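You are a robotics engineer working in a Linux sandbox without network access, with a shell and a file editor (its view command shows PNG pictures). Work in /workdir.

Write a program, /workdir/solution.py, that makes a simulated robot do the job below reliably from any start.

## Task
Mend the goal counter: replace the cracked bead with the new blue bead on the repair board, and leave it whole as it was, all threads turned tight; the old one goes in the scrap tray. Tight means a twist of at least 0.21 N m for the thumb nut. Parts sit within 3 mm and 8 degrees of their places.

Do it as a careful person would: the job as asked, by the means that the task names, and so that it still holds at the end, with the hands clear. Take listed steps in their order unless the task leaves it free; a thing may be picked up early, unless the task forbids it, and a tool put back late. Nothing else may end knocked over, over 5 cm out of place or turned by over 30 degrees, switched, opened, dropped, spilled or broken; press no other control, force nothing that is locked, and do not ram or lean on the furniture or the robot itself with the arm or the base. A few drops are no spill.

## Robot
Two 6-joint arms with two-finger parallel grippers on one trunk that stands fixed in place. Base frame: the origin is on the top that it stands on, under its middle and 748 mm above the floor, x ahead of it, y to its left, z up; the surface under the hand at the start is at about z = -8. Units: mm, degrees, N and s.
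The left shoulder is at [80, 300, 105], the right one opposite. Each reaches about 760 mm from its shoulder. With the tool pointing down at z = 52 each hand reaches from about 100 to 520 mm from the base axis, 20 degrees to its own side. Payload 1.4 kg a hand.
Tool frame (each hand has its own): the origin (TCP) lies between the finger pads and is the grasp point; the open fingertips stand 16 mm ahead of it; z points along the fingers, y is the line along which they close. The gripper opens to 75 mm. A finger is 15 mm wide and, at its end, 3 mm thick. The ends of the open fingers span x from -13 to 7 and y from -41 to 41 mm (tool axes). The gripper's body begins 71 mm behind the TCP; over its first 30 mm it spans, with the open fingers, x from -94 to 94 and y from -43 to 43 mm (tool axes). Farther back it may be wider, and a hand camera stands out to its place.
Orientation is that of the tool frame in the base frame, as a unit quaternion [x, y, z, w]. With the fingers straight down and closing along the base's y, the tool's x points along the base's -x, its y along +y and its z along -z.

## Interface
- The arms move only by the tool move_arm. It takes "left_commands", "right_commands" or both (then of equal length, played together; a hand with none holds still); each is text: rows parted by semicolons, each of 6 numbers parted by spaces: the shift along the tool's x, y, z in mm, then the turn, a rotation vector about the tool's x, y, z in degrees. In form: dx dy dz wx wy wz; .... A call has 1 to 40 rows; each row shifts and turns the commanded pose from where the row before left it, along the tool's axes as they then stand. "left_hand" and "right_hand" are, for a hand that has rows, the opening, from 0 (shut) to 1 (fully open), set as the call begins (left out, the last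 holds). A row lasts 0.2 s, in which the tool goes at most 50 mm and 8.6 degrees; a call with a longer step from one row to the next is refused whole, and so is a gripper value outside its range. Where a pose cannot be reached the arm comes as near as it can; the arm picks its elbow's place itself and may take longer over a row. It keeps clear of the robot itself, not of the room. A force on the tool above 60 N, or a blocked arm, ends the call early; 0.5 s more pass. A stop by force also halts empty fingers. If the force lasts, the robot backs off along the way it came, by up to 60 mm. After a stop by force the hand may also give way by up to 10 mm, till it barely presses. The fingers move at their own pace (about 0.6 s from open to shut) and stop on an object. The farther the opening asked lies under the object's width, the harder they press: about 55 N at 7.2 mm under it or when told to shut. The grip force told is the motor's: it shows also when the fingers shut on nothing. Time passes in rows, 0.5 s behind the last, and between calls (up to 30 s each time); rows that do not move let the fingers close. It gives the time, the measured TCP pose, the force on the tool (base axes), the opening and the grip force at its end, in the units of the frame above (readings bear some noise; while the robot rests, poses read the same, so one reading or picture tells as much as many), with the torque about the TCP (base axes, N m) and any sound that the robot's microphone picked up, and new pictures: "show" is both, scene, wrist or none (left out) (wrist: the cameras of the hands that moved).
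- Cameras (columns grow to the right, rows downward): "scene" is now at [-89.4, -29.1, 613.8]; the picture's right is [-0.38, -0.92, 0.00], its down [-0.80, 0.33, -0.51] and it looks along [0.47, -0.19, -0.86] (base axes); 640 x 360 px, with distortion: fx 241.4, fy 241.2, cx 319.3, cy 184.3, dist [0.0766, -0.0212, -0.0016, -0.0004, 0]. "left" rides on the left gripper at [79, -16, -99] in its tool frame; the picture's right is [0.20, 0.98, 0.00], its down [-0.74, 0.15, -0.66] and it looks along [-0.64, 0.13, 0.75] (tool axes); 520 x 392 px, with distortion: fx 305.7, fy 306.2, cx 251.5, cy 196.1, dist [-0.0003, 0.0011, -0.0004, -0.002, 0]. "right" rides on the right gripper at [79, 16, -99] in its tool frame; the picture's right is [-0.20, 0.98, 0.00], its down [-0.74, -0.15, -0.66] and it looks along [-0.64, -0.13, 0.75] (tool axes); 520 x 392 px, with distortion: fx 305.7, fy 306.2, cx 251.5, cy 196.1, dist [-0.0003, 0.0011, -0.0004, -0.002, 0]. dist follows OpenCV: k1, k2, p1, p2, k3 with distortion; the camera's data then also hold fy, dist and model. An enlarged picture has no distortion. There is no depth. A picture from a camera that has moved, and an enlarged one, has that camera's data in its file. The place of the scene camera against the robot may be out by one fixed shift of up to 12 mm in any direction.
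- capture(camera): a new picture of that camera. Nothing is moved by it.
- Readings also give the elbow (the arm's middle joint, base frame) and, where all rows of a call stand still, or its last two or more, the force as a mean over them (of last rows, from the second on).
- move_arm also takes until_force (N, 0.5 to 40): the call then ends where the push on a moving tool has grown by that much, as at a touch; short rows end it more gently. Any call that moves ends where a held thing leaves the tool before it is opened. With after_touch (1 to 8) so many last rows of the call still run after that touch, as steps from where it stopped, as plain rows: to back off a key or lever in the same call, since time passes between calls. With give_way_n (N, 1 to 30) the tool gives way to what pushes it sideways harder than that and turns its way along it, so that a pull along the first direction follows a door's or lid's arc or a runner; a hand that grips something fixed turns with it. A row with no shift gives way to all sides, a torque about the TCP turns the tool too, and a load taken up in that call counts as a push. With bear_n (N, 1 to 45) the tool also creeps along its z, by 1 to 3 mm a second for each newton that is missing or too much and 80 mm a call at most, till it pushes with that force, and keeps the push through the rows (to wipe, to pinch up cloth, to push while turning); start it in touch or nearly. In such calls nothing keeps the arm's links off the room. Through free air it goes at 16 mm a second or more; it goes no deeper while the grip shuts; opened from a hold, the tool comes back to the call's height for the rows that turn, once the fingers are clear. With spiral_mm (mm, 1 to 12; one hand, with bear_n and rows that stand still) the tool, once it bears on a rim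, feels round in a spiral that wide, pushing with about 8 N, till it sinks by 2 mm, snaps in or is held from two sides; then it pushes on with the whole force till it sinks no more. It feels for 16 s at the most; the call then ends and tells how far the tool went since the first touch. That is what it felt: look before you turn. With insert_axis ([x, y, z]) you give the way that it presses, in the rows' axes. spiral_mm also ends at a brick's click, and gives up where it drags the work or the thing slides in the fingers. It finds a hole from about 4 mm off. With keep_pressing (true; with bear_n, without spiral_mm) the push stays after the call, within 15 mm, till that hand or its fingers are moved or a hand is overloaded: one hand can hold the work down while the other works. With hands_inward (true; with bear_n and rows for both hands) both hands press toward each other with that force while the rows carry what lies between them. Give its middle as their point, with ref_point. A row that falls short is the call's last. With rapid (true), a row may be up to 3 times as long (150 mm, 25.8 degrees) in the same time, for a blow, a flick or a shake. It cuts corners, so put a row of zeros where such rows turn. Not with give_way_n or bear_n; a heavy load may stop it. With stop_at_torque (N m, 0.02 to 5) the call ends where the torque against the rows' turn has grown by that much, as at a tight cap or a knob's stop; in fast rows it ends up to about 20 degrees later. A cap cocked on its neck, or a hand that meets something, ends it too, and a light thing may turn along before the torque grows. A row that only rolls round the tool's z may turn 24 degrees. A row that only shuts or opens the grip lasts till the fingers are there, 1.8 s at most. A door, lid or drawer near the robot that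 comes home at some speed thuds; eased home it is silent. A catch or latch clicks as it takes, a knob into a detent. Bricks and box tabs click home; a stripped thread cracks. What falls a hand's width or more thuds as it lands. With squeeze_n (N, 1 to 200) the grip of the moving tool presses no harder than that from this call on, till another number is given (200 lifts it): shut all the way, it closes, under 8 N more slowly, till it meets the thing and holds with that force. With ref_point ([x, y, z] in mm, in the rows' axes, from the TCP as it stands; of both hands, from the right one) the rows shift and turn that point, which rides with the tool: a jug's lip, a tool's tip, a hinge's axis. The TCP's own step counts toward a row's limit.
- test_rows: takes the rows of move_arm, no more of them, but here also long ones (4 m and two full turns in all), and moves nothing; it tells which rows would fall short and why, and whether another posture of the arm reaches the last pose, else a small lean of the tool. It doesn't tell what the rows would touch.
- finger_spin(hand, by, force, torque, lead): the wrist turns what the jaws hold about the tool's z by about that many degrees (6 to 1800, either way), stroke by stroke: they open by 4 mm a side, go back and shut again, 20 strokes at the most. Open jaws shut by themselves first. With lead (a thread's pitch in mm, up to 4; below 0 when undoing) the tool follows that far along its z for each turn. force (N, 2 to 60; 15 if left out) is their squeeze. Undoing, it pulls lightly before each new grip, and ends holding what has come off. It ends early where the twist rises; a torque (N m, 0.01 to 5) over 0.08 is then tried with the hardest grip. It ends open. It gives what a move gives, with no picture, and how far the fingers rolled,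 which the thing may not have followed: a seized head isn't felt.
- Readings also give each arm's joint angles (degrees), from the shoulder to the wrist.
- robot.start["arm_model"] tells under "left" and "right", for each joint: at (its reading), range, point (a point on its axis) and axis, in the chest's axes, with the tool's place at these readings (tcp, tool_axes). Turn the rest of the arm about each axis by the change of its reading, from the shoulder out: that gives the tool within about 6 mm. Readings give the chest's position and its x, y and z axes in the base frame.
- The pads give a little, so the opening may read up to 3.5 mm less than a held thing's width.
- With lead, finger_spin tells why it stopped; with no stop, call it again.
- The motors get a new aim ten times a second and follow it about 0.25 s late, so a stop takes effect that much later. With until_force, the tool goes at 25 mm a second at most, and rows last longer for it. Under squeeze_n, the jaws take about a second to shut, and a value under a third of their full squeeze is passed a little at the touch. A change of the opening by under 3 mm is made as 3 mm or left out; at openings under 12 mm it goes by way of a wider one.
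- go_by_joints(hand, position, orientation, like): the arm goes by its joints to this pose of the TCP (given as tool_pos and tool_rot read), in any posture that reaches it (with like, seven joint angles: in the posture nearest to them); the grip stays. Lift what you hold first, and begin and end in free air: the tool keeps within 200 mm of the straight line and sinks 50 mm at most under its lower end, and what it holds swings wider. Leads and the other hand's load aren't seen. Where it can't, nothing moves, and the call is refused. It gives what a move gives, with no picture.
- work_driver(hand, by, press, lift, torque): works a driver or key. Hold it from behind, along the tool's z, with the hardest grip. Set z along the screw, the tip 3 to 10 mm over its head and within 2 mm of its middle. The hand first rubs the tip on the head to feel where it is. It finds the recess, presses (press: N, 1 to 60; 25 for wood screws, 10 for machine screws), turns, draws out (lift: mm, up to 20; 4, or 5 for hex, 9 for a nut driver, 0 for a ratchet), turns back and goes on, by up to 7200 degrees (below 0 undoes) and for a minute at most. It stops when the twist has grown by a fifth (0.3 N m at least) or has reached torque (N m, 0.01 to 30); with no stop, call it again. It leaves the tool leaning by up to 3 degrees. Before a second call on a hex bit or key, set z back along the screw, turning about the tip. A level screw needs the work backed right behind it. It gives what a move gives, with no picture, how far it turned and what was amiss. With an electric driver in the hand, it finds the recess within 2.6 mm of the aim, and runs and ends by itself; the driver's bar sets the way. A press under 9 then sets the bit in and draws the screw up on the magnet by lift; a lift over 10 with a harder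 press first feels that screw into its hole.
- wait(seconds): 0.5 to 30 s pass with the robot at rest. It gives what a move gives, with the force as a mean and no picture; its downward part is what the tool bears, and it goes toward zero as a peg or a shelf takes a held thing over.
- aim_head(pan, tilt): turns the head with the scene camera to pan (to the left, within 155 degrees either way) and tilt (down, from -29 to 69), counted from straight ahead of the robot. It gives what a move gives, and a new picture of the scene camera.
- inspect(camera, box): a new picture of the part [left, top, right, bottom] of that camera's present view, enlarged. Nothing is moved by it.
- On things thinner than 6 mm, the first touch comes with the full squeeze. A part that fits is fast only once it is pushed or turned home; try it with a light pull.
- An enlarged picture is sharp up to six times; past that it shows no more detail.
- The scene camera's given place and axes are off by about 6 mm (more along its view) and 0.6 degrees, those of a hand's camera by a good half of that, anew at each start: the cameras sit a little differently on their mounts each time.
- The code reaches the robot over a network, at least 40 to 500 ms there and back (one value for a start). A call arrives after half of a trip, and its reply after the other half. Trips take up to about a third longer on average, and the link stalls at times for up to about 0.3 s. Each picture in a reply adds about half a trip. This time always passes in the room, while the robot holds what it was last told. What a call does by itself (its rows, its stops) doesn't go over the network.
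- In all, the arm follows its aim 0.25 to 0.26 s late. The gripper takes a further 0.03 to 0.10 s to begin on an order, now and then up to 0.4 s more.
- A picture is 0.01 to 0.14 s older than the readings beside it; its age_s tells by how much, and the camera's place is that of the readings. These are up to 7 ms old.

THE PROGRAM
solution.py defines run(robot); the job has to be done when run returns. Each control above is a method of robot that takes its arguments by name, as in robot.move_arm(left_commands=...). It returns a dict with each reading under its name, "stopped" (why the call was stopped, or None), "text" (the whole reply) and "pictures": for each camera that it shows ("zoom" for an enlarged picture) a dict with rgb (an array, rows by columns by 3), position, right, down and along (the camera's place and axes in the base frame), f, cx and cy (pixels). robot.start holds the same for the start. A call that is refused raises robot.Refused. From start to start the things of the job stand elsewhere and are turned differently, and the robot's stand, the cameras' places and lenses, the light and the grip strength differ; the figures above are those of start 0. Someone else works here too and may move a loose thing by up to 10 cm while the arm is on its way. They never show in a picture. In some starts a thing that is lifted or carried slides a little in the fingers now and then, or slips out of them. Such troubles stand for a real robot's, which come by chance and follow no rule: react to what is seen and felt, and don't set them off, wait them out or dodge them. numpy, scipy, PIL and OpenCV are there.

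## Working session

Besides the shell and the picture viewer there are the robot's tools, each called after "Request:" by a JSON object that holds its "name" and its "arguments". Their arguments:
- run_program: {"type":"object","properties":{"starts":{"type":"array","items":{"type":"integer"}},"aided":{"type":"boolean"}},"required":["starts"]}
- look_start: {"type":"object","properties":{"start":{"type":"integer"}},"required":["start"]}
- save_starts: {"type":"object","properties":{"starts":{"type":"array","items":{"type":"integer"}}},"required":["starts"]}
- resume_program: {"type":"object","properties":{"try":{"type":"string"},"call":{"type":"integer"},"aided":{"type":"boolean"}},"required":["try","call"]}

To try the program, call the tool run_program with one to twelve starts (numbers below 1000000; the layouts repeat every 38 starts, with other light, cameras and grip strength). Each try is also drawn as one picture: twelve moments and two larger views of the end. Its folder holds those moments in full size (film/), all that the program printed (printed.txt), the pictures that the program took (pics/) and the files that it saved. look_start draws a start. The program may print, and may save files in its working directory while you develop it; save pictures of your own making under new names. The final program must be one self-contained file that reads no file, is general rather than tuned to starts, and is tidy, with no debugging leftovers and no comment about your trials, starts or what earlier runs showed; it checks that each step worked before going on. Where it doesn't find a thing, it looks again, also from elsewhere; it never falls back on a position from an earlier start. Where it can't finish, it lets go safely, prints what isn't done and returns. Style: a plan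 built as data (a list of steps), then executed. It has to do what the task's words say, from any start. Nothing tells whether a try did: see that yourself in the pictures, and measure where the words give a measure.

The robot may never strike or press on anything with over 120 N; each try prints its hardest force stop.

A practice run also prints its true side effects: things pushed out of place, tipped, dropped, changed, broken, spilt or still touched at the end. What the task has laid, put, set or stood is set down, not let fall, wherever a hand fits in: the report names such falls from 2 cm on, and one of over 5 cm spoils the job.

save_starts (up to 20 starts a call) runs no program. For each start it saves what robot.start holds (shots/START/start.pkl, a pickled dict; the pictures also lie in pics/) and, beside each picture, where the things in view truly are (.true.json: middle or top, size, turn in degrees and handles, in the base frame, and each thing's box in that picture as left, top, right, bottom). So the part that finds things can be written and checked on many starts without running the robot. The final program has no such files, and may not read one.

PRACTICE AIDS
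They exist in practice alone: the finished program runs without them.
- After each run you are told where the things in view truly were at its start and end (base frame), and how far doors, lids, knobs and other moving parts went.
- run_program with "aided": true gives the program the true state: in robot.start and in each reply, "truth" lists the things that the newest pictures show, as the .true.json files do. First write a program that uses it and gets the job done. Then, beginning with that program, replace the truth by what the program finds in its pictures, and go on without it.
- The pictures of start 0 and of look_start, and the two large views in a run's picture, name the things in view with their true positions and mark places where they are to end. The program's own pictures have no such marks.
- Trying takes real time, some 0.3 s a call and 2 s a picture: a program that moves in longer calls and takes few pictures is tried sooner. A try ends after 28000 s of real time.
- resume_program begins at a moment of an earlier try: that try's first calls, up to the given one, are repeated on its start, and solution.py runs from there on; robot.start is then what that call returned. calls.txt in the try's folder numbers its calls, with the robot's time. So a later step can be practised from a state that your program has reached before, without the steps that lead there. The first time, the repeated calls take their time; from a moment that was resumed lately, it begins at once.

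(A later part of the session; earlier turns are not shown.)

```bash
cd /workdir && cat src/e_hand.py src/f_bench.py
```

```text
# ---------------------------------------------------------------- the working hand

class Hand:
    """The working arm and its camera, in the board frame.

    A Kalman filter learns from every look at the counter: the board's pose, the zero errors of the
    joints, their passing errors, the gripper's seat on the wrist, and the size of the things.
    """

    BOARD, ZERO, PASSING, SEAT, SCALE = np.s_[0:6], np.s_[6:12], np.s_[12:18], np.s_[18:24], 24
    PASSING_ERROR = np.array([0.07, 0.05, 0.05, 0.08, 0.08, 0.15])

    def __init__(self, arm, board, scale):
        self.arm, self.robot, self.board, self.scale = arm, arm.robot, board, scale
        self.zero, self.passing, self.seat = np.zeros(6), np.zeros(6), np.eye(4)
        self.doubt = np.diag(np.r_[13, 13, 9, 0.5, 0.5, 2.5, 1.5, 1, 1, 3, 2, 2, self.PASSING_ERROR,
                                   1, 1, 1.5, 0.3, 0.3, 0.3, 0.03] ** 2)
        self.mount, self.seen_from = arm.told_mount, arm.q

    def at(self, q):
        return inv(self.board) @ self.arm.chain.forward(q + self.zero + self.passing) @ self.seat

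    @property
    def tool(self):
        return self.at(self.arm.q - self.arm.lag)

    def joints(self, T, q=None):
        """The joint readings that put the tool at T; None where it can't be had."""
        error = self.zero + self.passing
        q = self.arm.chain.inverse(self.board @ T @ inv(self.seat), (self.arm.q if q is None else q) + error)
        return None if q is None or self.arm.chain.spare(q - error) < 3.5 else q - error

    @property
    def foot(self):
        return apply(inv(self.board), self.arm.chain.points[0])

    def outward(self, point):
        return bearing(np.array(point[:2]) - self.foot[:2])

    # seeing

    def lose_board(self, guess):
        """The board has been moved on the table, to about that pose."""
        moved = inv(self.board) @ guess
        self.board = self.board @ shift(*moved[:2, 3]) @ spin(bearing(moved[:3, 0]))
        self.doubt += np.diag(np.r_[12, 12, 0.5, 0, 0, 3, np.zeros(19)] ** 2)

    def find_fingers(self):
        """Measure where the camera sits against the fingertips."""
        side = self.arm.side
        view = View(self.robot.capture(camera=side)["pictures"][side])
        fit = view.fit_widely(finger_outline(self.arm.width), inv(self.arm.told_mount), np.diag([3, 3, 3, 0.2, 0.2, 0.2]))
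        self.mount = inv(fit.T)
        return fit.quality > 0.45

    def look(self, points=None):
        """A picture of the hand's camera, enlarged to the given points."""
        side, camera = self.arm.side, self.tool @ self.mount
        if points is None:
            view = View(self.robot.capture(camera=side)["pictures"][side])
        else:
            box = self.arm.full_view.frame(apply(inv(camera), points), 0.25)
            view = View(self.robot.inspect(camera=side, box=box)["pictures"]["zoom"])
        view.T, view.screens = camera, [(gripper(self.arm.width), inv(self.mount), 1.0)]
        return view

    def locate(self, view, shape, least=0.25):
        """Fit a shape that stands at the origin, and learn from it if it fits."""
        kept = np.exp(-abs(self.arm.q - self.seen_from).sum() / 30 - 0.1)
        fade = np.r_[np.ones(12), [kept] * 6, np.ones(7)]
        drift = np.r_[0.2, 0.2, 0.03, 0.02, 0.02, 0.3, np.zeros(19)]
        drift[self.PASSING] = self.PASSING_ERROR * np.sqrt(1 - kept ** 2)
        self.doubt = self.doubt * np.outer(fade, fade) + np.diag(drift ** 2)
        self.passing, self.seen_from = kept * self.passing, self.arm.q
        tool, root = self.tool, np.linalg.cholesky(self.doubt)
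        view.T = tool @ self.mount
        by_joints = -carry_steps(tool) @ self.arm.chain.jacobian(self.arm.q + self.zero)[1]
        effect = np.c_[np.eye(6), by_joints, by_joints, -carry_steps(tool), np.r_[view.T[:3, 3], 0, 0, 0]]
        slack = effect @ root
        fit = (view.fit_widely if np.linalg.norm(slack[:3]) > 5 else view.fit)(shape, inv(view.T), slack)
        if fit.quality < least or fit.count < 60:
            return False
        change = root @ fit.ways
        self.board, self.seat = self.board @ step(change[self.BOARD]), self.seat @ step(change[self.SEAT])
        self.zero, self.passing = self.zero + change[self.ZERO], self.passing + change[self.PASSING]
        self.scale *= 1 + change[self.SCALE]
        self.doubt = root @ np.linalg.solve(np.eye(25) + 0.25 * fit.weight, root.T) + np.diag((0.03 * change) ** 2)
        view.T = self.tool @ self.mount
        return True

    # moving

    def trace(self, poses):
        path = [self.arm.q]
        for T in poses:
            path.append(self.joints(T, path[-1]))
            if path[-1] is None:
                raise Trouble("the arm can't get there")
        path = np.array(path[1:])
        return path + self.arm.BACKLASH * np.sign(np.diff(np.vstack([self.arm.q - self.arm.lag, path]), axis=0))

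    def glide(self, goal, pace=10, **options):
        """Go straight to a pose, at about pace mm a row."""
        start = self.tool
        gap = step_of(inv(start) @ goal)
        length = np.hypot(np.linalg.norm(gap[:3]), 4 * np.linalg.norm(gap[3:])) / pace
        self.arm.follow(self.trace([blend(start, goal, t) for t in eased(length)]), **options)

    def lift(self, height, **options):
        self.glide(shift(z=height) @ self.tool, **options)

    def wiggle(self, goal, radius):
        """Circle level round a pose, outward and in again."""
        t = np.linspace(0, 1, 25)[1:]
        circle = radius * np.minimum(0.25 + t, 5 * (1 - t)) * np.exp(6j * np.pi * t)
        self.arm.follow(self.trace([shift(c.real, c.imag) @ goal for c in circle]), free=False, rest=2)

    def trim(self, goal, within, tries=8):
        """Nudge a few joints at a time, till the fingertips are within so many mm (level, upright) of goal."""
        allowed, extra = np.array([within[0], within[0], within[1], 1.2, 1.2, 1.0]), np.zeros(6)
        for _ in range(tries):
            tool = self.tool
            to_tip = carry_steps(shift(*-apply(tool, (0, 0, 12))) @ tool) / allowed[:, None]
            gap = to_tip @ step_of(inv(tool) @ goal)
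            if max(np.hypot(*gap[:2]), *abs(gap[2:])) < 1:
                return True
            J, before, choices = to_tip @ self.arm.chain.jacobian(self.arm.q + self.zero)[1], self.arm.q, []
            for used in list(product((0, 1), repeat=6))[1:]:
                change = np.linalg.lstsq(J * used, gap, rcond=None)[0] * used
                choices.append((((gap - J @ change) ** 2).sum() + ((0.07 * J * used) ** 2).sum(), change))
            change = min(choices, key=lambda choice: choice[0])[1]
            way = np.sign(change)
            change += way * (self.arm.BACKLASH + extra) - abs(way) * self.arm.lag
            self.arm.follow([before + change])
            extra = np.where(way * (self.arm.q - before) < 0.04, extra + 0.1 * abs(way), 0)
        return False


# ---------------------------------------------------------------- the things on the bench

class Part:
    """where is rod (rise above its seat), board or tray (T in the board frame), hand (T in the tool frame) or lost."""

    def __init__(self, name, kind, paint, seat=None):
        self.name, self.kind, self.paint, self.seat = name, kind, paint, seat
        self.where, self.rise, self.T = "lost" if seat is None else "rod", 0.0, None


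# Whether a colour may be that paint, beside the colour of the ground round it.
PAINTS = {
    "blue": lambda own, ground: blueness(own) > 0.2,
    "faded": lambda own, ground: own[2] > 0.8 * own[0],
    "white": lambda own, ground: blueness(own) < 0.2 and own[2] > 1.15 * ground[2],
    "black": lambda own, ground: blueness(own) < 0.2 and own[0] < 0.7 * ground[0],
    "brass": lambda own, ground: own[2] < 0.65 * own[0],
}


class Bench:
    """What is known of the things, and the looks that keep it true."""

    def __init__(self, robot):
        self.robot, self.hand, self.head, self.scene_view, self.tray = robot, None, None, None, None
        self.arms = [Arm(robot, side) for side in ("left", "right")]
        self.beads = [Part("blue bead", BEAD, "blue", STACK_FOOT + BUMPER.height + i * BEAD.height) for i in range(5)]
        self.nut, self.new_bead, self.cracked = Part("thumb nut", NUT, "brass", NUT_SEAT), Part("new bead", BEAD, "blue"), None
        self.parts = [Part("lower bumper", BUMPER, "black", STACK_FOOT), *self.beads,
                      Part("bumper", BUMPER, "black", self.beads[-1].seat + BEAD.height),
                      Part("end bracket", BRACKET, "black", ROD_TOP), self.nut, self.new_bead]

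    @property
    def scale(self):
        return self.hand.scale if self.hand else 1.0

    @property
    def held(self):
        return next((part for part in self.parts if part.where == "hand"), None)

    def shape(self, part):
        return Shape().add(part.kind.shape, self.scale)

    def place(self, part):
        if part.where == "rod":
            return shift(z=part.seat * self.scale + part.rise)
        return self.hand.tool @ part.T if part.where == "hand" else part.T

    def middle(self, part, T=None):
        centre = self.scale * np.array([0, part.kind.middle, part.kind.height / 2])
        return apply(self.place(part) if T is None else T, centre)

    def counter(self, but=None):
        shape = Shape().add(FRAME, self.scale)
        for part in self.parts:
            if part.where == "rod" and part is not but:
                shape.add(part.kind.shape, self.scale, self.place(part))
        return shape

    def fixtures(self, but=None):
        return self.counter(but).add(NEST, self.scale).add(PEGS, self.scale)

    def obstacles(self, but=None):
        """Points on everything that the hand has to keep clear of."""
        shape = self.fixtures(but)
        if self.tray is not None:
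            shape.add(TRAY, 1.04, self.tray)
        for part in self.parts:
            if part.where in ("board", "tray") and part is not but:
                shape.add(part.kind.shape, self.scale, part.T)
        points = shape.edges(np.array([0, -1000.0, 0]))[0]
        return points[np.unique(points // 5, axis=0, return_index=True)[1]]

    # the head's camera

    def head_zoom(self, points):
        """An enlarged picture round points that are given in the camera's frame."""
        box = self.scene_view.frame(points, 1 / 6)
        return View(self.robot.inspect(camera="scene", box=box)["pictures"]["zoom"])

    def find_counter(self):
        """Try the counter's shape on the blue spots in view, and put the nearer arm to work."""
        for pan in (None, 30, -25, 5, 55):
            reply = self.robot.capture(camera="scene") if pan is None else self.robot.aim_head(pan=pan, tilt=52)
            view = self.scene_view = View(reply["pictures"]["scene"])
            eye, blue = view.T[:3, 3], cv2.GaussianBlur(blueness(view.rgb), (0, 0), 2)
            rays = [view.T[:3, :3] @ view.ray(uv)
                    for uv in peaks(blue - cv2.GaussianBlur(blue, (0, 0), 7).clip(-0.1), 25, 0.1)]
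            spots = [(eye + ray * (60 - eye[2]) / ray[2]) * [1, 1, 0] for ray in rays if ray[2] < 0]
            for spot in [p for p in spots if 100 < p[0] < 550 and abs(p[1]) < 700][:5]:
                zoom = self.head_zoom(apply(inv(view.T), spot + block((-70, 70), (-70, 70), (0, 170))))
                guesses = [(inv(zoom.T) @ pose(turn([0, 0, yaw]), eye + (spot - eye) / size), np.zeros(6))
                           for yaw in range(-180, 1, 12) for size in (0.94, 1, 1.06)]
                fit = zoom.fit_best(self.fixtures(), guesses, np.diag([15, 15, 15, 0.4, 0.4, 5]))
                if fit.quality > 0.3 and fit.count > 200:
                    return self.take_board(zoom.T, fit.T)
        raise Trouble("the counter is not to be seen")

    def take_board(self, camera, seen):
        """The board lies about level with the robot's foot, which tells its size from its distance."""
        self.head = inv(pose(seen[:3, :3], seen[:3, 3] / self.scale))
        if self.hand:
            self.hand.lose_board(camera @ seen)
            return
        scale = (4 - camera[2, 3]) / (camera[2, :3] @ seen[:3, 3])
        board = camera @ pose(seen[:3, :3], scale * seen[:3, 3])
        arm = min(self.arms, key=lambda arm: np.linalg.norm(arm.chain.points[0] - apply(board, (-40, 0, 0))))
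        self.hand = Hand(arm, board, scale)

    def head_views(self):
        """Enlarged pictures that cover the board and the table round it."""
        camera = pose(self.head[:3, :3], self.scale * self.head[:3, 3])
        for x, y in ((-130, -40), (130, -40), (-130, 130), (130, 130), (-130, -210), (130, -210), (-350, 0), (350, 0)):
            view = self.head_zoom(apply(inv(camera), block((x - 120, x + 120), (y - 95, y + 95), (0,))))
            view.T = camera
            yield view

    # the hand's camera

    def look(self, points=None):
        view = self.hand.look(points)
        if self.held:
            self.see_held(view)
        return view

    def see_held(self, view):
        """Measure how the part sits in the fingers; from then on it hides what lies behind it."""
        part, mount = self.held, self.hand.mount
        slack = np.diag([0.5, 1.5, 1.5, 3, 0.5, 0.5 if part.kind is BRACKET else 0])
        fit = view.fit(self.shape(part), inv(mount) @ part.T, slack)
        if fit.quality < 0.25:
            fit = view.fit_widely(self.shape(part), inv(mount) @ part.T, slack * [1, 2.5, 2.5, 4, 1, 1])
        if fit.quality < 0.15:
            raise Trouble("the %s is not to be made out in the fingers" % part.name)
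        part.T = mount @ fit.T
        view.screens.append((self.shape(part), fit.T, 1.0))

    def see_counter(self, lowest=0.0, but=None):
        """Look at the counter from that height up, and set the hand's whereabouts by it."""
        foot = block((-40, 40), (-38, 54), (0, 20)) if lowest == 0 else block((-20, 20), (-20, 37), (lowest,))
        view = self.look(self.scale * np.vstack([foot, block((-22, 22), (-20, 37), (190 if self.held else 165,))]))
        if not self.get_bearings(view, but):
            self.hand.lose_board(self.hand.board)
            view = self.look()
            if not self.get_bearings(view, but):
                self.head = None
                raise Trouble("the counter is not as it should be")
        return view

    def get_bearings(self, view, but=None):
        """Set the hand's whereabouts by what the view shows of the board and the counter, but for one part."""
        rest = view if but is None else view.behind(self.shape(but), inv(view.T) @ self.place(but), 1.5)
        found = self.hand.locate(rest, self.fixtures(but).add(BOARD, self.scale))
        view.T = self.hand.tool @ self.hand.mount
        return found

    def see_on_rod(self, view, part):
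        """Measure how high a part sits over its seat."""
        view = view.behind(self.counter(part), inv(view.T), -0.3)
        fit = view.fit(self.shape(part), inv(view.T) @ self.place(part), np.diag([0.3, 0.3, 1.2, 0.3, 0.3, 0.5]))
        if fit.quality > 0.15:
            part.rise = (view.T @ fit.T)[2, 3] - part.seat * self.scale
        return fit.quality > 0.15

    def frame_lift(self, part):
        """How far the counter has come up out of its nest along with the held part."""
        z = part.seat * self.scale
        view = self.look(block((-24, 24), (-22, 40), (z - 45, max(z + 35, 140))))
        fit = view.fit(self.counter(), inv(view.T) @ shift(z=3), np.diag([0.7, 0.7, 3, 0.3, 0.3, 0.5]))
        return (view.T @ fit.T)[2, 3]

    def see_lying(self, part, slack):
        """Measure anew where a loose part lies, within a few times slack of where it was."""
        view = self.look()
        self.get_bearings(view)
        ways = np.diag([slack, slack, 1.5, 0.3, 0.3, 3 if part.kind is BRACKET else 0])
        fit = view.behind(self.fixtures(), inv(view.T), 2).fit_widely(self.shape(part), inv(view.T) @ part.T, ways, 8)
        if fit.quality < 0.2 or not self.painted(view, part, fit.T):
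            part.where = "lost"
            self.spot_part(view, part)
            raise Trouble("the %s is not where it was" % part.name)
        part.T = view.T @ fit.T

    # looking for things

    def painted(self, view, part, T):
        ring = np.exp(2j * np.pi * np.arange(16) / 16) * part.kind.width / 2
        own, ground = (np.median(view.colours(apply(T, self.scale * np.c_[r * ring.real, r * ring.imag, [z] * 16])), axis=0)
                       for r, z in ((0.7, 0.85 * part.kind.height), (2.2, 0)))
        return PAINTS[part.paint](own, ground)

    def ground(self, view, z):
        """The view as a map from above, 3 mm a cell: the cells' places, their colours, and which are seen."""
        places = np.dstack([*np.meshgrid(np.arange(-480, 480, 3.0), np.arange(-330, 220, 3.0)), np.full((184, 320), z)])
        points = apply(inv(view.T), places)
        return places, view.colours(points), view.shows(points.reshape(-1, 3)).reshape(places.shape[:2])

    def spot_part(self, view, part):
        """Try a lost part's shape on the patches that stand out from the ground."""
        view = view.behind(self.fixtures(), inv(view.T), 1)
        places, colours, seen = self.ground(view, 0.6 * part.kind.height)
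        odd = np.linalg.norm(colours - cv2.medianBlur(colours.astype(np.uint8), 31), axis=2).clip(0, 90) * seen
        size = part.kind.width / 9
        odd = cv2.GaussianBlur(odd, (0, 0), size) - cv2.GaussianBlur(odd, (0, 0), 2.5 * size)
        others = [self.middle(other) for other in self.parts if other.where in ("board", "tray")]
        yaws, found = range(0, 360, 15) if part.kind is BRACKET else [0], []
        for column, row in peaks(odd * seen, 9, 4)[:10]:
            spot = places[row, column] * [1, 1, 0]
            guesses = [(inv(view.T) @ pose(turn([0, 0, yaw]), spot) @ shift(y=-part.kind.middle), np.zeros(6)) for yaw in yaws]
            fit = view.fit_best(self.shape(part), guesses, np.diag([6, 6, 1.5, 0.3, 0.3, 6 * (len(yaws) > 1)]))
            apart = all(np.linalg.norm(self.middle(part, view.T @ fit.T) - other) > 18 for other in others)
            if fit.quality > 0.3 and fit.count > 40 and apart and self.painted(view, part, fit.T):
                found.append(fit)
        if found:
            part.where, part.T = "board", view.T @ max(found, key=lambda fit: fit.quality).T
        return bool(found)

    def spot_tray(self, view):
        view = view.behind(self.fixtures(), inv(view.T), 1)
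        places, colours, seen = self.ground(view, 12)
        red = cv2.GaussianBlur(((redness(colours) > 0.05) & seen).astype(float), (0, 0), 10)
        for column, row in peaks(red - cv2.GaussianBlur(red, (0, 0), 20), 15, 0.1)[:3]:
            guesses = [(inv(view.T) @ pose(turn([0, 0, yaw]), places[row, column] * [1, 1, 0]), np.zeros(6))
                       for yaw in range(0, 90, 9)]
            fit = view.fit_best(TRAY, guesses, np.diag([8, 8, 3, 0.3, 0.3, 4]))
            floor = apply(fit.T, block(range(-36, 37, 12), range(-36, 37, 12), (12,)))
            floor = floor[view.shows(floor)]
            if fit.quality > 0.2 and len(floor) > 15 and np.mean(redness(view.colours(floor)) > 0.05) > 0.7:
                self.tray = shift(z=-(view.T @ fit.T)[2, 3]) @ view.T @ fit.T
                return True
        return False
```

```bash
cd /workdir && cat src/g_planner.py src/h_job.py src/i_plan.py
```

```text
# ---------------------------------------------------------------- where the hand can go

class Planner:
    """Finds poses and ways that keep the hand clear of the things, the leaflet and the robot."""

    def __init__(self, bench, opening, but=None):
        self.bench, self.hand, self.points = bench, bench.hand, bench.obstacles(but)
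        self.lens = apply(self.hand.mount, (0, 0, -12))
        self.body = gripper(opening).solid(self.lens + block(*[(-22, 22)] * 3))
        self.body.solid(np.vstack([self.lens + block(*[(-12, 12)] * 3), block((0,), (-15, 15), (-100, -150))]))

    def room(self, q, load=None):
        """The least gap between the hand, with its load, and anything else."""
        tool = self.hand.at(q)
        local = apply(inv(tool), self.points)
        gaps = [(faces[:, :3] @ local.T + faces[:, 3:]).max(0).min() for faces in self.body.solids + (load or [])]
        flange, (_, shoulder, elbow, *_), _ = self.hand.arm.chain.links(q)
        lens, corners = apply(flange, self.lens), apply(tool, block((-94, 100), (-60, 60), (-70,)))
        return min(*gaps, apply(tool, self.lens)[2] - 28, segment_gap(lens, shoulder * [1, 1, 0], shoulder) - 80,
                   segment_gap(lens, shoulder, elbow) - 75, (160 + 0.3 * corners[:, 2] - corners[:, 1]).min())

    def best(self, options, least, ample):
        """Of options (cost, poses, answer), the answer whose poses are all in reach, cheap and roomy."""
        chosen, lowest = None, np.inf
        for cost, poses, answer in sorted(options, key=lambda option: option[0]):
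            if cost >= lowest:
                break
            q, room = None, ample
            for T in poses:
                q = self.hand.joints(T, q)
                room = -np.inf if q is None or self.hand.arm.chain.spare(q) < 5.5 else min(room, self.room(q))
                if room < least:
                    break
            else:
                if cost + ample - room < lowest:
                    chosen, lowest = answer, cost + ample - room
        return chosen

    def raised(self, T, height):
        yaw, tilt = yaw_tilt(T)
        for more in (0, 8, 16, 24, 32):
            q = self.hand.joints(pose(attitude(yaw, tilt + more), (*T[:2, 3], height)))
            if q is not None:
                return q
        return self.hand.joints(pose(attitude(self.hand.outward(T[:3, 3]), 32), (*T[:2, 3], height)))

    def route(self, goal):
        """Joint readings, one a row, that lead to a pose: directly, or over the things."""
        hand, held, end = self.hand, self.bench.held, self.hand.joints(goal)
        if end is None:
            raise Trouble("the arm can't get there")
        load = Shape().add(held.kind.shape, hand.scale, held.T).solids if held else None
        enough, routes = min(14, self.room(hand.arm.q, load) - 1, self.room(end, load) - 1), []
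        for height in (0, 80, 130, STUD_TOP * hand.scale + 40, STUD_TOP * hand.scale + 80):
            vias = [self.raised(T, height) for T in (hand.tool, goal) if T[2, 3] < height - 5]
            stops = np.array([hand.arm.q, *(q for q in vias if q is not None), end])
            gaps = [step_of(inv(hand.at(a)) @ hand.at(b)) for a, b in zip(stops, stops[1:])]
            way = np.cumsum([0] + [max(np.linalg.norm(gap[:3]) / 36, np.linalg.norm(gap[3:]) / 7, 0.01) for gap in gaps])
            fine, rows = (np.array([np.interp(shares * way[-1], way, joint) for joint in stops.T]).T
                          for shares in (np.linspace(0, 1, int(3 * way[-1]) + 3), eased(way[-1])))
            routes.append((min(self.room(q, load) for q in fine), rows))
            if routes[-1][0] >= enough:
                break
        room, rows = max(routes, key=lambda route: route[0])
        if room < min(enough, 4):
            raise Trouble("there is no free way")
        return rows


# ---------------------------------------------------------------- the skills

HOVER = 30.0
THREAD_TURNS = 6.0
LIGHT_SQUEEZE, FULL_SQUEEZE = 9, 200
TWIST_WANTED = 0.36


class Job:
    """The skills that the plan calls. Each may be called again after a Trouble, and goes on from what is so."""

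    def __init__(self, robot):
        self.bench, self.shunned = Bench(robot), []

    @property
    def hand(self):
        return self.bench.hand

    @property
    def arm(self):
        return self.hand.arm

    @property
    def top(self):
        return STUD_TOP * self.bench.scale

    def opening(self, part):
        return part.kind.width * self.bench.scale + 12

    def holds(self, part):
        return self.arm.width > 0.6 * part.kind.width and self.arm.read("finger_force") > 3

    def pinch(self, part, T, tilt):
        """The tool's pose that pinches a part at T, coming from the part's -y side."""
        R = attitude(90, tilt)
        return T @ pose(R, (0, part.kind.middle * self.bench.scale - 2.2, part.kind.pinch) - R @ FINGER_CORNER)

    def travel(self, goal, opening=None):
        self.arm.follow(Planner(self.bench, opening or self.arm.width).route(goal), opening=opening)

    def take(self, part, T):
        self.arm.grip(0, squeeze_n=part.kind.squeeze)
        if not self.holds(part):
            raise Trouble("the fingers missed the %s" % part.name)
        part.where, part.T = "hand", inv(self.hand.tool) @ T

    # getting to know the bench

    def raise_arms(self):
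        for arm in self.bench.arms:
            if arm.read_pose[2, 3] < 240:
                arm.rise()

    def find_counter(self):
        self.bench.find_counter()

    def stand_back(self, aside=0):
        """Hold the hand high and near its foot, out of the head's view."""
        foot = self.arm.chain.points[0]
        yaw = aside * np.sign(foot[1])
        self.travel(inv(self.hand.board) @ pose(attitude(yaw, 40), (*(foot + turn([0, 0, yaw]) @ [260, 0, 0])[:2], 290)))

    def face(self, point, aside, back, height):
        """Go where the hand's camera sees a point; aside turns that place round the point."""
        options = []
        for more, nearer, tilt in product((0, 20, -20, 40, -40), (0, 25, 50, 75), (12, 20, 27, 34)):
            yaw = self.hand.outward(point) + aside + more
            T = pose(attitude(yaw, tilt), point + turn([0, 0, yaw]) @ [nearer - back, 0, height])
            options.append((abs(more) / 10 + nearer / 10 + tilt / 5, [T], T))
        goal = Planner(self.bench, FULL_OPENING).best(options, 15, 20)
        if goal is not None:
            self.travel(goal, None if self.bench.held else FULL_OPENING)
        return goal is not None

    def learn_hand(self):
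        """Look at the counter from several sides, which tells where the hand truly is."""
        fingers_seen, looks = False, 0
        for aside, back, height in ((0, 85, 225), (45, 50, 205), (-45, 50, 205), (-20, 85, 110), (25, 85, 130)):
            if self.face(np.zeros(3), aside, back, height):
                fingers_seen = fingers_seen or self.hand.find_fingers()
                if fingers_seen and looks:
                    self.bench.see_counter()
                looks += fingers_seen and (looks > 0 or self.bench.get_bearings(self.bench.look()))
        if looks < 3:
            raise Trouble("the hand's camera doesn't make out the counter")

    def read_beads(self):
        """Tell the white bead and the cracked one, which is faded and has dark lines, from the sound blue ones."""
        bench = self.bench
        view = bench.see_counter()
        facing = np.radians(bearing(view.T[:3, 3]) + np.linspace(-60, 60, 40))
        blues = []
        for bead in bench.beads:
            wall = [(13 * np.cos(a), 13 * np.sin(a), bead.seat + z) for a in facing for z in range(4, 11)]
            blues.append(blueness(view.colours(apply(inv(view.T), bench.scale * np.array(wall)))).mean())
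        white, cracked, sound = np.argsort(blues)[:3]
        if blues[sound] - blues[cracked] < 0.05:
            self.face(np.zeros(3), 0, 85, 120)
            raise Trouble("the cracked bead doesn't stand out")
        bench.beads[white].name, bench.beads[white].paint = "white bead", "white"
        bench.cracked = bench.beads[cracked]
        bench.cracked.name, bench.cracked.paint = "cracked bead", "faded"
        bench.new_bead.seat = bench.cracked.seat

    def views(self):
        """Ever more views of the board: by the head, with the arm here and there, then by the hand."""
        yield from islice(self.bench.head_views(), 2)
        for aside in (-35, 40):
            self.stand_back(aside)
            yield from self.bench.head_views()
        for x, y in product((-160, -70, 150), (-110, -20, 80)):
            if self.face(np.array([x, y, 0.0]), 0, 40, 110):
                yield self.bench.look()

    def find(self, part):
        if part.where == "lost" and not any(self.bench.spot_part(view, part) for view in self.views()):
            raise Trouble("the %s is nowhere to be seen" % part.name)

    def find_tray(self):
        if not any(map(self.bench.spot_tray, self.views())):
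            raise Trouble("the scrap tray is nowhere to be seen")

    # loose parts

    def pick_up(self, part):
        bench, hand, opening = self.bench, self.hand, self.opening(part)
        self.find(part)
        for _ in range(4):
            was, outward, options = bench.middle(part), hand.outward(bench.middle(part)), []
            yaws = [bearing(part.T[:3, 1])] if part.kind is BRACKET else outward + np.arange(-110, 111, 10)
            for yaw, (tilt, cost) in product(yaws, ((32, 0), (28, 1), (24, 3), (12, 25), (0, 26), (-10, 30))):
                T = self.pinch(part, shift(*part.T[:2, 3]) @ spin(yaw - 90), tilt)
                options.append((cost + abs(wrap(yaw - outward)) / 15, [T, shift(z=HOVER) @ T], (yaw, tilt)))
            choice = Planner(bench, opening, part).best(options, 2, 10)
            if choice is None:
                raise Trouble("the hand can't get at the %s" % part.name)
            yaw, tilt = choice
            self.travel(self.pinch(part, shift(*part.T[:2, 3], HOVER) @ spin(yaw - 90), tilt), opening)
            bench.see_lying(part, 4)
            if np.linalg.norm((bench.middle(part) - was)[:2]) < 3:
                break
        lying = shift(*part.T[:3, 3]) @ spin((bearing(part.T[:3, 1]) if part.kind is BRACKET else yaw) - 90)
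        hand.glide(self.pinch(part, lying, tilt), pace=8)
        hand.trim(self.pinch(part, lying, tilt), (1.4, 1.0), 5)
        self.take(part, lying)
        hand.lift(HOVER, rest=1)

    def set_down(self, part, spots, floor, leans):
        """Bring the held part over the best of the spots (cost, place); gives its pose when it is down."""
        options, middle = [], self.bench.middle(part, np.eye(4))
        for (cost, spot), aside, lean in product(spots, (0, 25, -25, 50, -50, 75, -75), leans):
            lower_edge = part.kind.width * 0.4 * np.sin(np.radians(abs(lean)))
            T = (shift(*spot, floor + lower_edge) @ spin(self.hand.outward(spot) + aside - 90)
                 @ pose(turn([-lean, 0, 0])) @ shift(y=-middle[1]))
            tool = T @ inv(part.T)
            options.append((cost + abs(aside) / 8 + abs(lean) / 2, [tool, shift(z=HOVER) @ tool], T))
        T = Planner(self.bench, self.opening(part)).best(options, 6, 18)
        if T is None:
            raise Trouble("there is no place to set the %s down" % part.name)
        self.travel(shift(z=HOVER) @ T @ inv(part.T))
        return T

    def let_down(self, part, T, where):
        """Lower the part till it bears, let go, and see that it lies there."""
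        self.hand.glide(shift(z=-3) @ T @ inv(part.T), pace=7, free=False, rest=3)
        down = self.bench.place(part)
        if down[2, 3] > T[2, 3] + 5:
            self.shunned.append(T[:3, 3])
            raise Trouble("something is in the way of the %s" % part.name)
        self.arm.grip(self.opening(part))
        part.where, part.T = where, shift(*down[:2, 3], TRAY_FLOOR * (where == "tray")) @ spin(bearing(down[:3, 0]))
        self.hand.lift(HOVER)
        self.bench.see_lying(part, 3)

    def park(self, part):
        bench, spots = self.bench, []
        taken = np.vstack([bench.obstacles(), *self.shunned])[:, :2]
        others = np.array([bench.middle(other)[:2] for other in bench.parts if other.where in ("board", "rod")])
        for spot in bench.scale * block(range(-190, 191, 10), range(-110, 101, 10), (0,))[:, :2]:
            gap = np.linalg.norm(taken - spot, axis=1).min() - (part.kind.width / 2 + 1.5 * part.kind.middle)
            reach = np.linalg.norm(spot - self.hand.foot[:2])
            if gap > 16 and np.linalg.norm(others - spot, axis=1).min() > 58 and 190 < reach < 480:
                spots.append((np.hypot(*spot) / 40 + abs(reach - 310) / 25 - min(gap, 30) / 5, spot))
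        T = self.set_down(part, sorted(spots, key=lambda spot: spot[0])[:150], 0, (0,))
        bench.get_bearings(bench.look())
        self.let_down(part, T, "board")

    def fetch(self, part):
        if part.where == "rod":
            (self.unscrew if part.kind is NUT else self.draw_off)(part)
        elif part.where != "hand":
            self.pick_up(part)

    def set_aside(self, part):
        self.find(part)
        if part.where != "board":
            self.fetch(part)
            self.park(part)

    def scrap(self, part):
        bench = self.bench
        self.fetch(part)
        for _ in range(4):
            was = bench.tray[:2, 3]
            T = self.set_down(part, [(0, was)], TRAY_FLOOR, (0, 7, 14, 21))
            view = bench.look()
            bench.get_bearings(view)
            if not bench.spot_tray(view):
                self.hand.lift(60)
                self.find_tray()
            elif np.linalg.norm(bench.tray[:2, 3] - was) < 8:
                return self.let_down(part, T, "tray")
        raise Trouble("the scrap tray is not where it seemed")

    # parts on the rod

    def comes_off(self, part, height):
        """Lift the held part a little. If the light counter comes along, set it back."""
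        start = self.hand.tool
        self.hand.lift(height, pace=3, free=False)
        if self.bench.frame_lift(part) < height / 3:
            self.hand.glide(shift(z=self.top + 22 - part.seat * self.bench.scale - part.rise) @ start, pace=8)
            return True
        self.hand.glide(shift(z=-1) @ start, pace=3, free=False)
        part.where = "rod"
        return False

    def draw_off(self, part):
        bench, hand, options = self.bench, self.hand, []
        over = self.top + 16 - part.seat * bench.scale
        for aside, tilt in product((0,) if part.kind is BRACKET else range(-40, 41, 8), range(28, 49, 4)):
            T = self.pinch(part, bench.place(part) @ spin(aside), tilt)
            options.append((abs(aside) / 16 + tilt / 5, [shift(z=z) @ T for z in (0, over / 2, over + 8)], (aside, tilt)))
        choice = Planner(bench, self.opening(part), part).best(options, 0, 4)
        if choice is None:
            raise Trouble("the hand can't get at the %s" % part.name)
        aside, tilt = choice
        self.travel(self.pinch(part, shift(z=over) @ bench.place(part) @ spin(aside), tilt), self.opening(part))
        bench.see_counter()
        hand.glide(self.pinch(part, bench.place(part) @ spin(aside), tilt))
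        self.check_on_rod(part, part.seat - 50)
        seated = bench.place(part) @ spin(aside)
        hand.trim(self.pinch(part, seated, tilt), (1.0, 0.9))
        self.take(part, seated)
        if not self.comes_off(part, 10):
            raise Trouble("the %s sticks" % part.name)

    def check_on_rod(self, part, lowest=0.0):
        if not self.bench.see_on_rod(self.bench.see_counter(lowest, part), part):
            part.where = "lost"
            raise Trouble("the %s is not in its place" % part.name)

    def way_down(self, part, rest):
        """The held part's turn on the rod, and how far short of its rest the hand has to let it go."""
        options = []
        for aside, short in product((0,) if part.kind is BRACKET else range(-56, 57, 8), (0, 3, 6, 9, 12, 15)):
            heights = (rest + short, (rest + self.top) / 2, self.top + 22)
            options.append((abs(aside) / 16 + short / 2, [shift(z=z) @ spin(aside) @ inv(part.T) for z in heights], (aside, short)))
        return Planner(self.bench, self.opening(part)).best(options, 0, 4)

    def thread_on(self, part):
        """Take a loose part, bring its bore over the stud and carry it down the rod."""
        bench, hand = self.bench, self.hand
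        part.rise = THREAD_TURNS * PITCH * bench.scale * (part.kind is NUT)
        rest = part.seat * bench.scale + part.rise
        self.fetch(part)
        choice = self.way_down(part, rest)
        if choice is None:
            self.park(part)
            raise Trouble("the %s has to be taken another way" % part.name)
        aside, short = choice

        def at(z):
            return shift(z=z) @ spin(aside) @ inv(part.T)

        self.travel(at(self.top + 20))
        bench.see_counter(60)
        hand.glide(at(self.top + 5), pace=5)
        bench.see_counter(95)
        hand.trim(at(self.top + 4), (1.2, 2) if part.kind in (BEAD, BUMPER) else (0.5, 1.5))
        for z in sorted({max(z, rest - 2) for z in (self.top - 9, ROD_TOP * bench.scale - 7)}, reverse=True):
            hand.glide(at(z), pace=4, free=False, rest=2)
            for radius in (2, 3.5, None):
                if bench.place(part)[2, 3] < max(z, rest) + 3:
                    break
                if radius is None:
                    raise Trouble("the %s doesn't go on" % part.name)
                hand.wiggle(at(z), radius)
        if z > rest:
            hand.glide(at(rest + short - 0.5), pace=8, free=False, rest=2)
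        part.where = "rod"

    def leave_rod(self, part):
        self.arm.grip(self.opening(part))
        self.hand.lift(self.top + 28 - self.hand.tool[2, 3])

    def put_on(self, part):
        if part.where != "rod":
            self.thread_on(part)
            self.arm.grip(self.opening(part))
            self.check_on_rod(part, part.seat - 50)
            self.hand.lift(self.top + 28 - self.hand.tool[2, 3])
        if part.rise > 1.5:
            self.draw_off(part)
            raise Trouble("the %s doesn't sit home" % part.name)

    # the thumb nut

    def nut_pose(self, nut, yaw):
        return self.pinch(nut, self.bench.place(nut) @ spin(yaw - 90), 30)

    def reach_round(self, nut):
        """Put the open fingers round the nut; gives the bearings between which the hand can swing."""
        planner, outward, ends = Planner(self.bench, self.opening(nut), nut), self.hand.outward((0, 0)), []
        for way in (-1, 1):
            reach = 0
            while reach < 75:
                T = self.nut_pose(nut, outward + way * (reach + 5))
                if not planner.best([(0, [T, shift(z=self.top + 24 - T[2, 3] + 14) @ T], True)], 0, 0):
                    break
                reach += 5
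            ends.append(outward + way * reach)
        if ends[1] - ends[0] < 30:
            raise Trouble("the hand can't swing round the nut")
        yaw = np.clip(outward + wrap(yaw_tilt(self.hand.tool)[0] - outward), *ends)
        if np.linalg.norm((self.hand.tool - self.nut_pose(nut, yaw))[:3, 3]) > 10:
            self.travel(shift(z=HOVER) @ self.nut_pose(nut, yaw), self.opening(nut))
        else:
            self.arm.grip(self.opening(nut))
        self.check_on_rod(nut, 80)
        self.hand.glide(self.nut_pose(nut, yaw), pace=8)
        return ends

    def swing(self, nut, end, climb=0.0, **options):
        """Go round the nut to a bearing, climbing by so many mm."""
        start = end + wrap(yaw_tilt(self.hand.tool)[0] - end)
        poses = [shift(z=t * climb) @ self.nut_pose(nut, start + t * (end - start)) for t in eased(abs(end - start) / 7.8)]
        self.arm.follow(self.hand.trace(poses), fingers_first=True, **options)

    def stroke(self, nut, start, end, squeeze):
        self.swing(nut, start, opening=self.opening(nut), rest=3)
        self.hand.trim(self.nut_pose(nut, start), (1.8, 1.5), 3)
        climb = (end - start) / 360 * PITCH * self.bench.scale
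        self.swing(nut, end, climb, opening=0, squeeze_n=squeeze, free=False, rest=2)
        if not self.holds(nut):
            raise Trouble("the fingers missed the nut")
        nut.rise = max(0.0, nut.rise + climb)

    def unscrew(self, nut):
        low, high = self.reach_round(nut)
        free_at = THREAD_TURNS * PITCH * self.bench.scale
        for count in range(1, int(16 * 360 / (high - low))):
            self.stroke(nut, low, high, FULL_SQUEEZE)
            if nut.rise > free_at + 0.15:
                nut.T = inv(self.hand.tool) @ self.bench.place(nut) @ spin(high - 90)
                nut.where = "hand"
                if self.comes_off(nut, 6):
                    return
                free_at = nut.rise + 0.4
            elif count % 4 == 0:
                self.check_on_rod(nut, 80)
        raise Trouble("the nut doesn't come off")

    def screw_on(self, nut):
        """Run the nut down with a grip so light that it slips when the nut seats."""
        if nut.where != "rod":
            self.thread_on(nut)
        low, high = self.reach_round(nut)
        for count in range(1, int(12 * 360 / (high - low))):
            self.stroke(nut, high, low, LIGHT_SQUEEZE)
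            if nut.rise == 0 or count % 4 == 2:
                expected = nut.rise
                self.check_on_rod(nut, 80)
                if expected == 0 and nut.rise < 0.3:
                    return
        raise Trouble("the nut doesn't run down")

    def twist(self):
        """The nut's torque against tightening, as a mean of some readings."""
        readings = []
        for _ in range(3):
            self.arm.take(self.arm.robot.wait(seconds=0.5))
            moment = self.arm.read("moment") @ self.hand.board[:3, :3]
            force = self.arm.read("contact_force") @ self.hand.board[:3, :3]
            readings.append((moment + np.cross(self.hand.tool[:3, 3] / 1000, force))[2])
        return np.mean(readings)

    def tighten(self, nut):
        """Turn on by small steps, till the twist is well over what is asked."""
        for _ in range(6):
            low, high = self.reach_round(nut)
            start = (low + high) / 2 + 15
            self.swing(nut, start)
            self.hand.trim(self.nut_pose(nut, start), (0.9, 1.2))
            self.arm.grip(0, squeeze_n=FULL_SQUEEZE)
            held = self.hand.tool
            for angle in np.arange(1.5, 45, 1.5):
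                self.arm.follow(self.hand.trace([spin(-angle) @ held]), free=False, rest=0)
                if self.twist() > TWIST_WANTED + 0.05:
                    return self.leave_rod(nut)
            self.stroke(nut, high, low, LIGHT_SQUEEZE)
        raise Trouble("the nut doesn't get tight")

    # after a trouble, and at the end

    def regroup(self):
        """Take note of a part that has left the fingers, and get the hand into free air."""
        bench, hand, part = self.bench, self.hand, self.bench.held
        if hand is None:
            return
        at_rod = np.hypot(*hand.tool[:2, 3]) < 25
        slipped = part is not None and not self.holds(part)
        if slipped:
            part.where = "rod" if at_rod and bench.place(part)[2, 3] < self.top + 25 else "lost"
        if bench.held is None and (slipped or self.arm.read("finger_force") > 3):
            self.arm.grip(max(self.arm.width + 14, 40))
        clear = self.top + 36 if at_rod else 45
        if hand.tool[2, 3] < clear - 5:
            hand.lift(clear - hand.tool[2, 3])
        if bench.head is None:
            self.stand_back()
            bench.find_counter()
            self.learn_hand()

    def check_counter(self):
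        self.face(np.zeros(3), 0, 85, 140)
        view = self.bench.see_counter()
        for part in self.bench.parts:
            if part.where == "rod" and part.seat >= self.bench.new_bead.seat:
                if not self.bench.see_on_rod(view, part) or part.rise > 1.5:
                    raise Trouble("the %s doesn't look home" % part.name)

    def give_up(self):
        for action in (self.regroup, lambda: self.bench.held and self.park(self.bench.held), self.regroup, self.stand_back):
            try:
                if self.hand:
                    action()
            except (Trouble, self.bench.robot.Refused) as trouble:
                print("While letting go:", trouble)


# ---------------------------------------------------------------- the plan

Step = namedtuple("Step", "title skill parts", defaults=[()])
ATTEMPTS = 6


def survey_plan(bench):
    return [Step("raise the arms", Job.raise_arms),
            Step("find the counter", Job.find_counter),
            Step("learn where the hand is", Job.learn_hand),
            Step("tell the beads apart", Job.read_beads),
            Step("stand back", Job.stand_back),
            Step("find the scrap tray", Job.find_tray),
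            Step("find the new bead", Job.find, [bench.new_bead])]


def repair_plan(bench):
    nut = bench.nut
    above = [part for part in bench.parts if part.seat > bench.cracked.seat and part is not nut]
    return [Step("undo the thumb nut", Job.set_aside, [nut]),
            *(Step("take off the " + part.name, Job.set_aside, [part]) for part in reversed(above)),
            Step("put the cracked bead in the scrap tray", Job.scrap, [bench.cracked]),
            *(Step("put on the " + part.name, Job.put_on, [part]) for part in [bench.new_bead, *above]),
            Step("run the thumb nut down", Job.screw_on, [nut]),
            Step("tighten the thumb nut", Job.tighten, [nut]),
            Step("look the counter over", Job.check_counter),
            Step("take the hand away", Job.stand_back)]


def execute(job, plan):
    """Do the steps in order, each till it has worked; tells whether all did."""
    for index, todo in enumerate(plan):
        for attempt in range(ATTEMPTS):
            try:
                if attempt:
                    job.regroup()
                todo.skill(job, *todo.parts)
                break
            except (Trouble, job.bench.robot.Refused) as trouble:
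                print("Trying to %s: %s." % (todo.title, trouble))
        else:
            job.give_up()
            print("Not done: %s." % "; ".join(left.title for left in plan[index:]))
            return False
    return True


def run(robot):
    job = Job(robot)
    if not execute(job, survey_plan(job.bench)):
        print("The counter is not mended.")
    elif execute(job, repair_plan(job.bench)):
        print("The counter is mended.")
```

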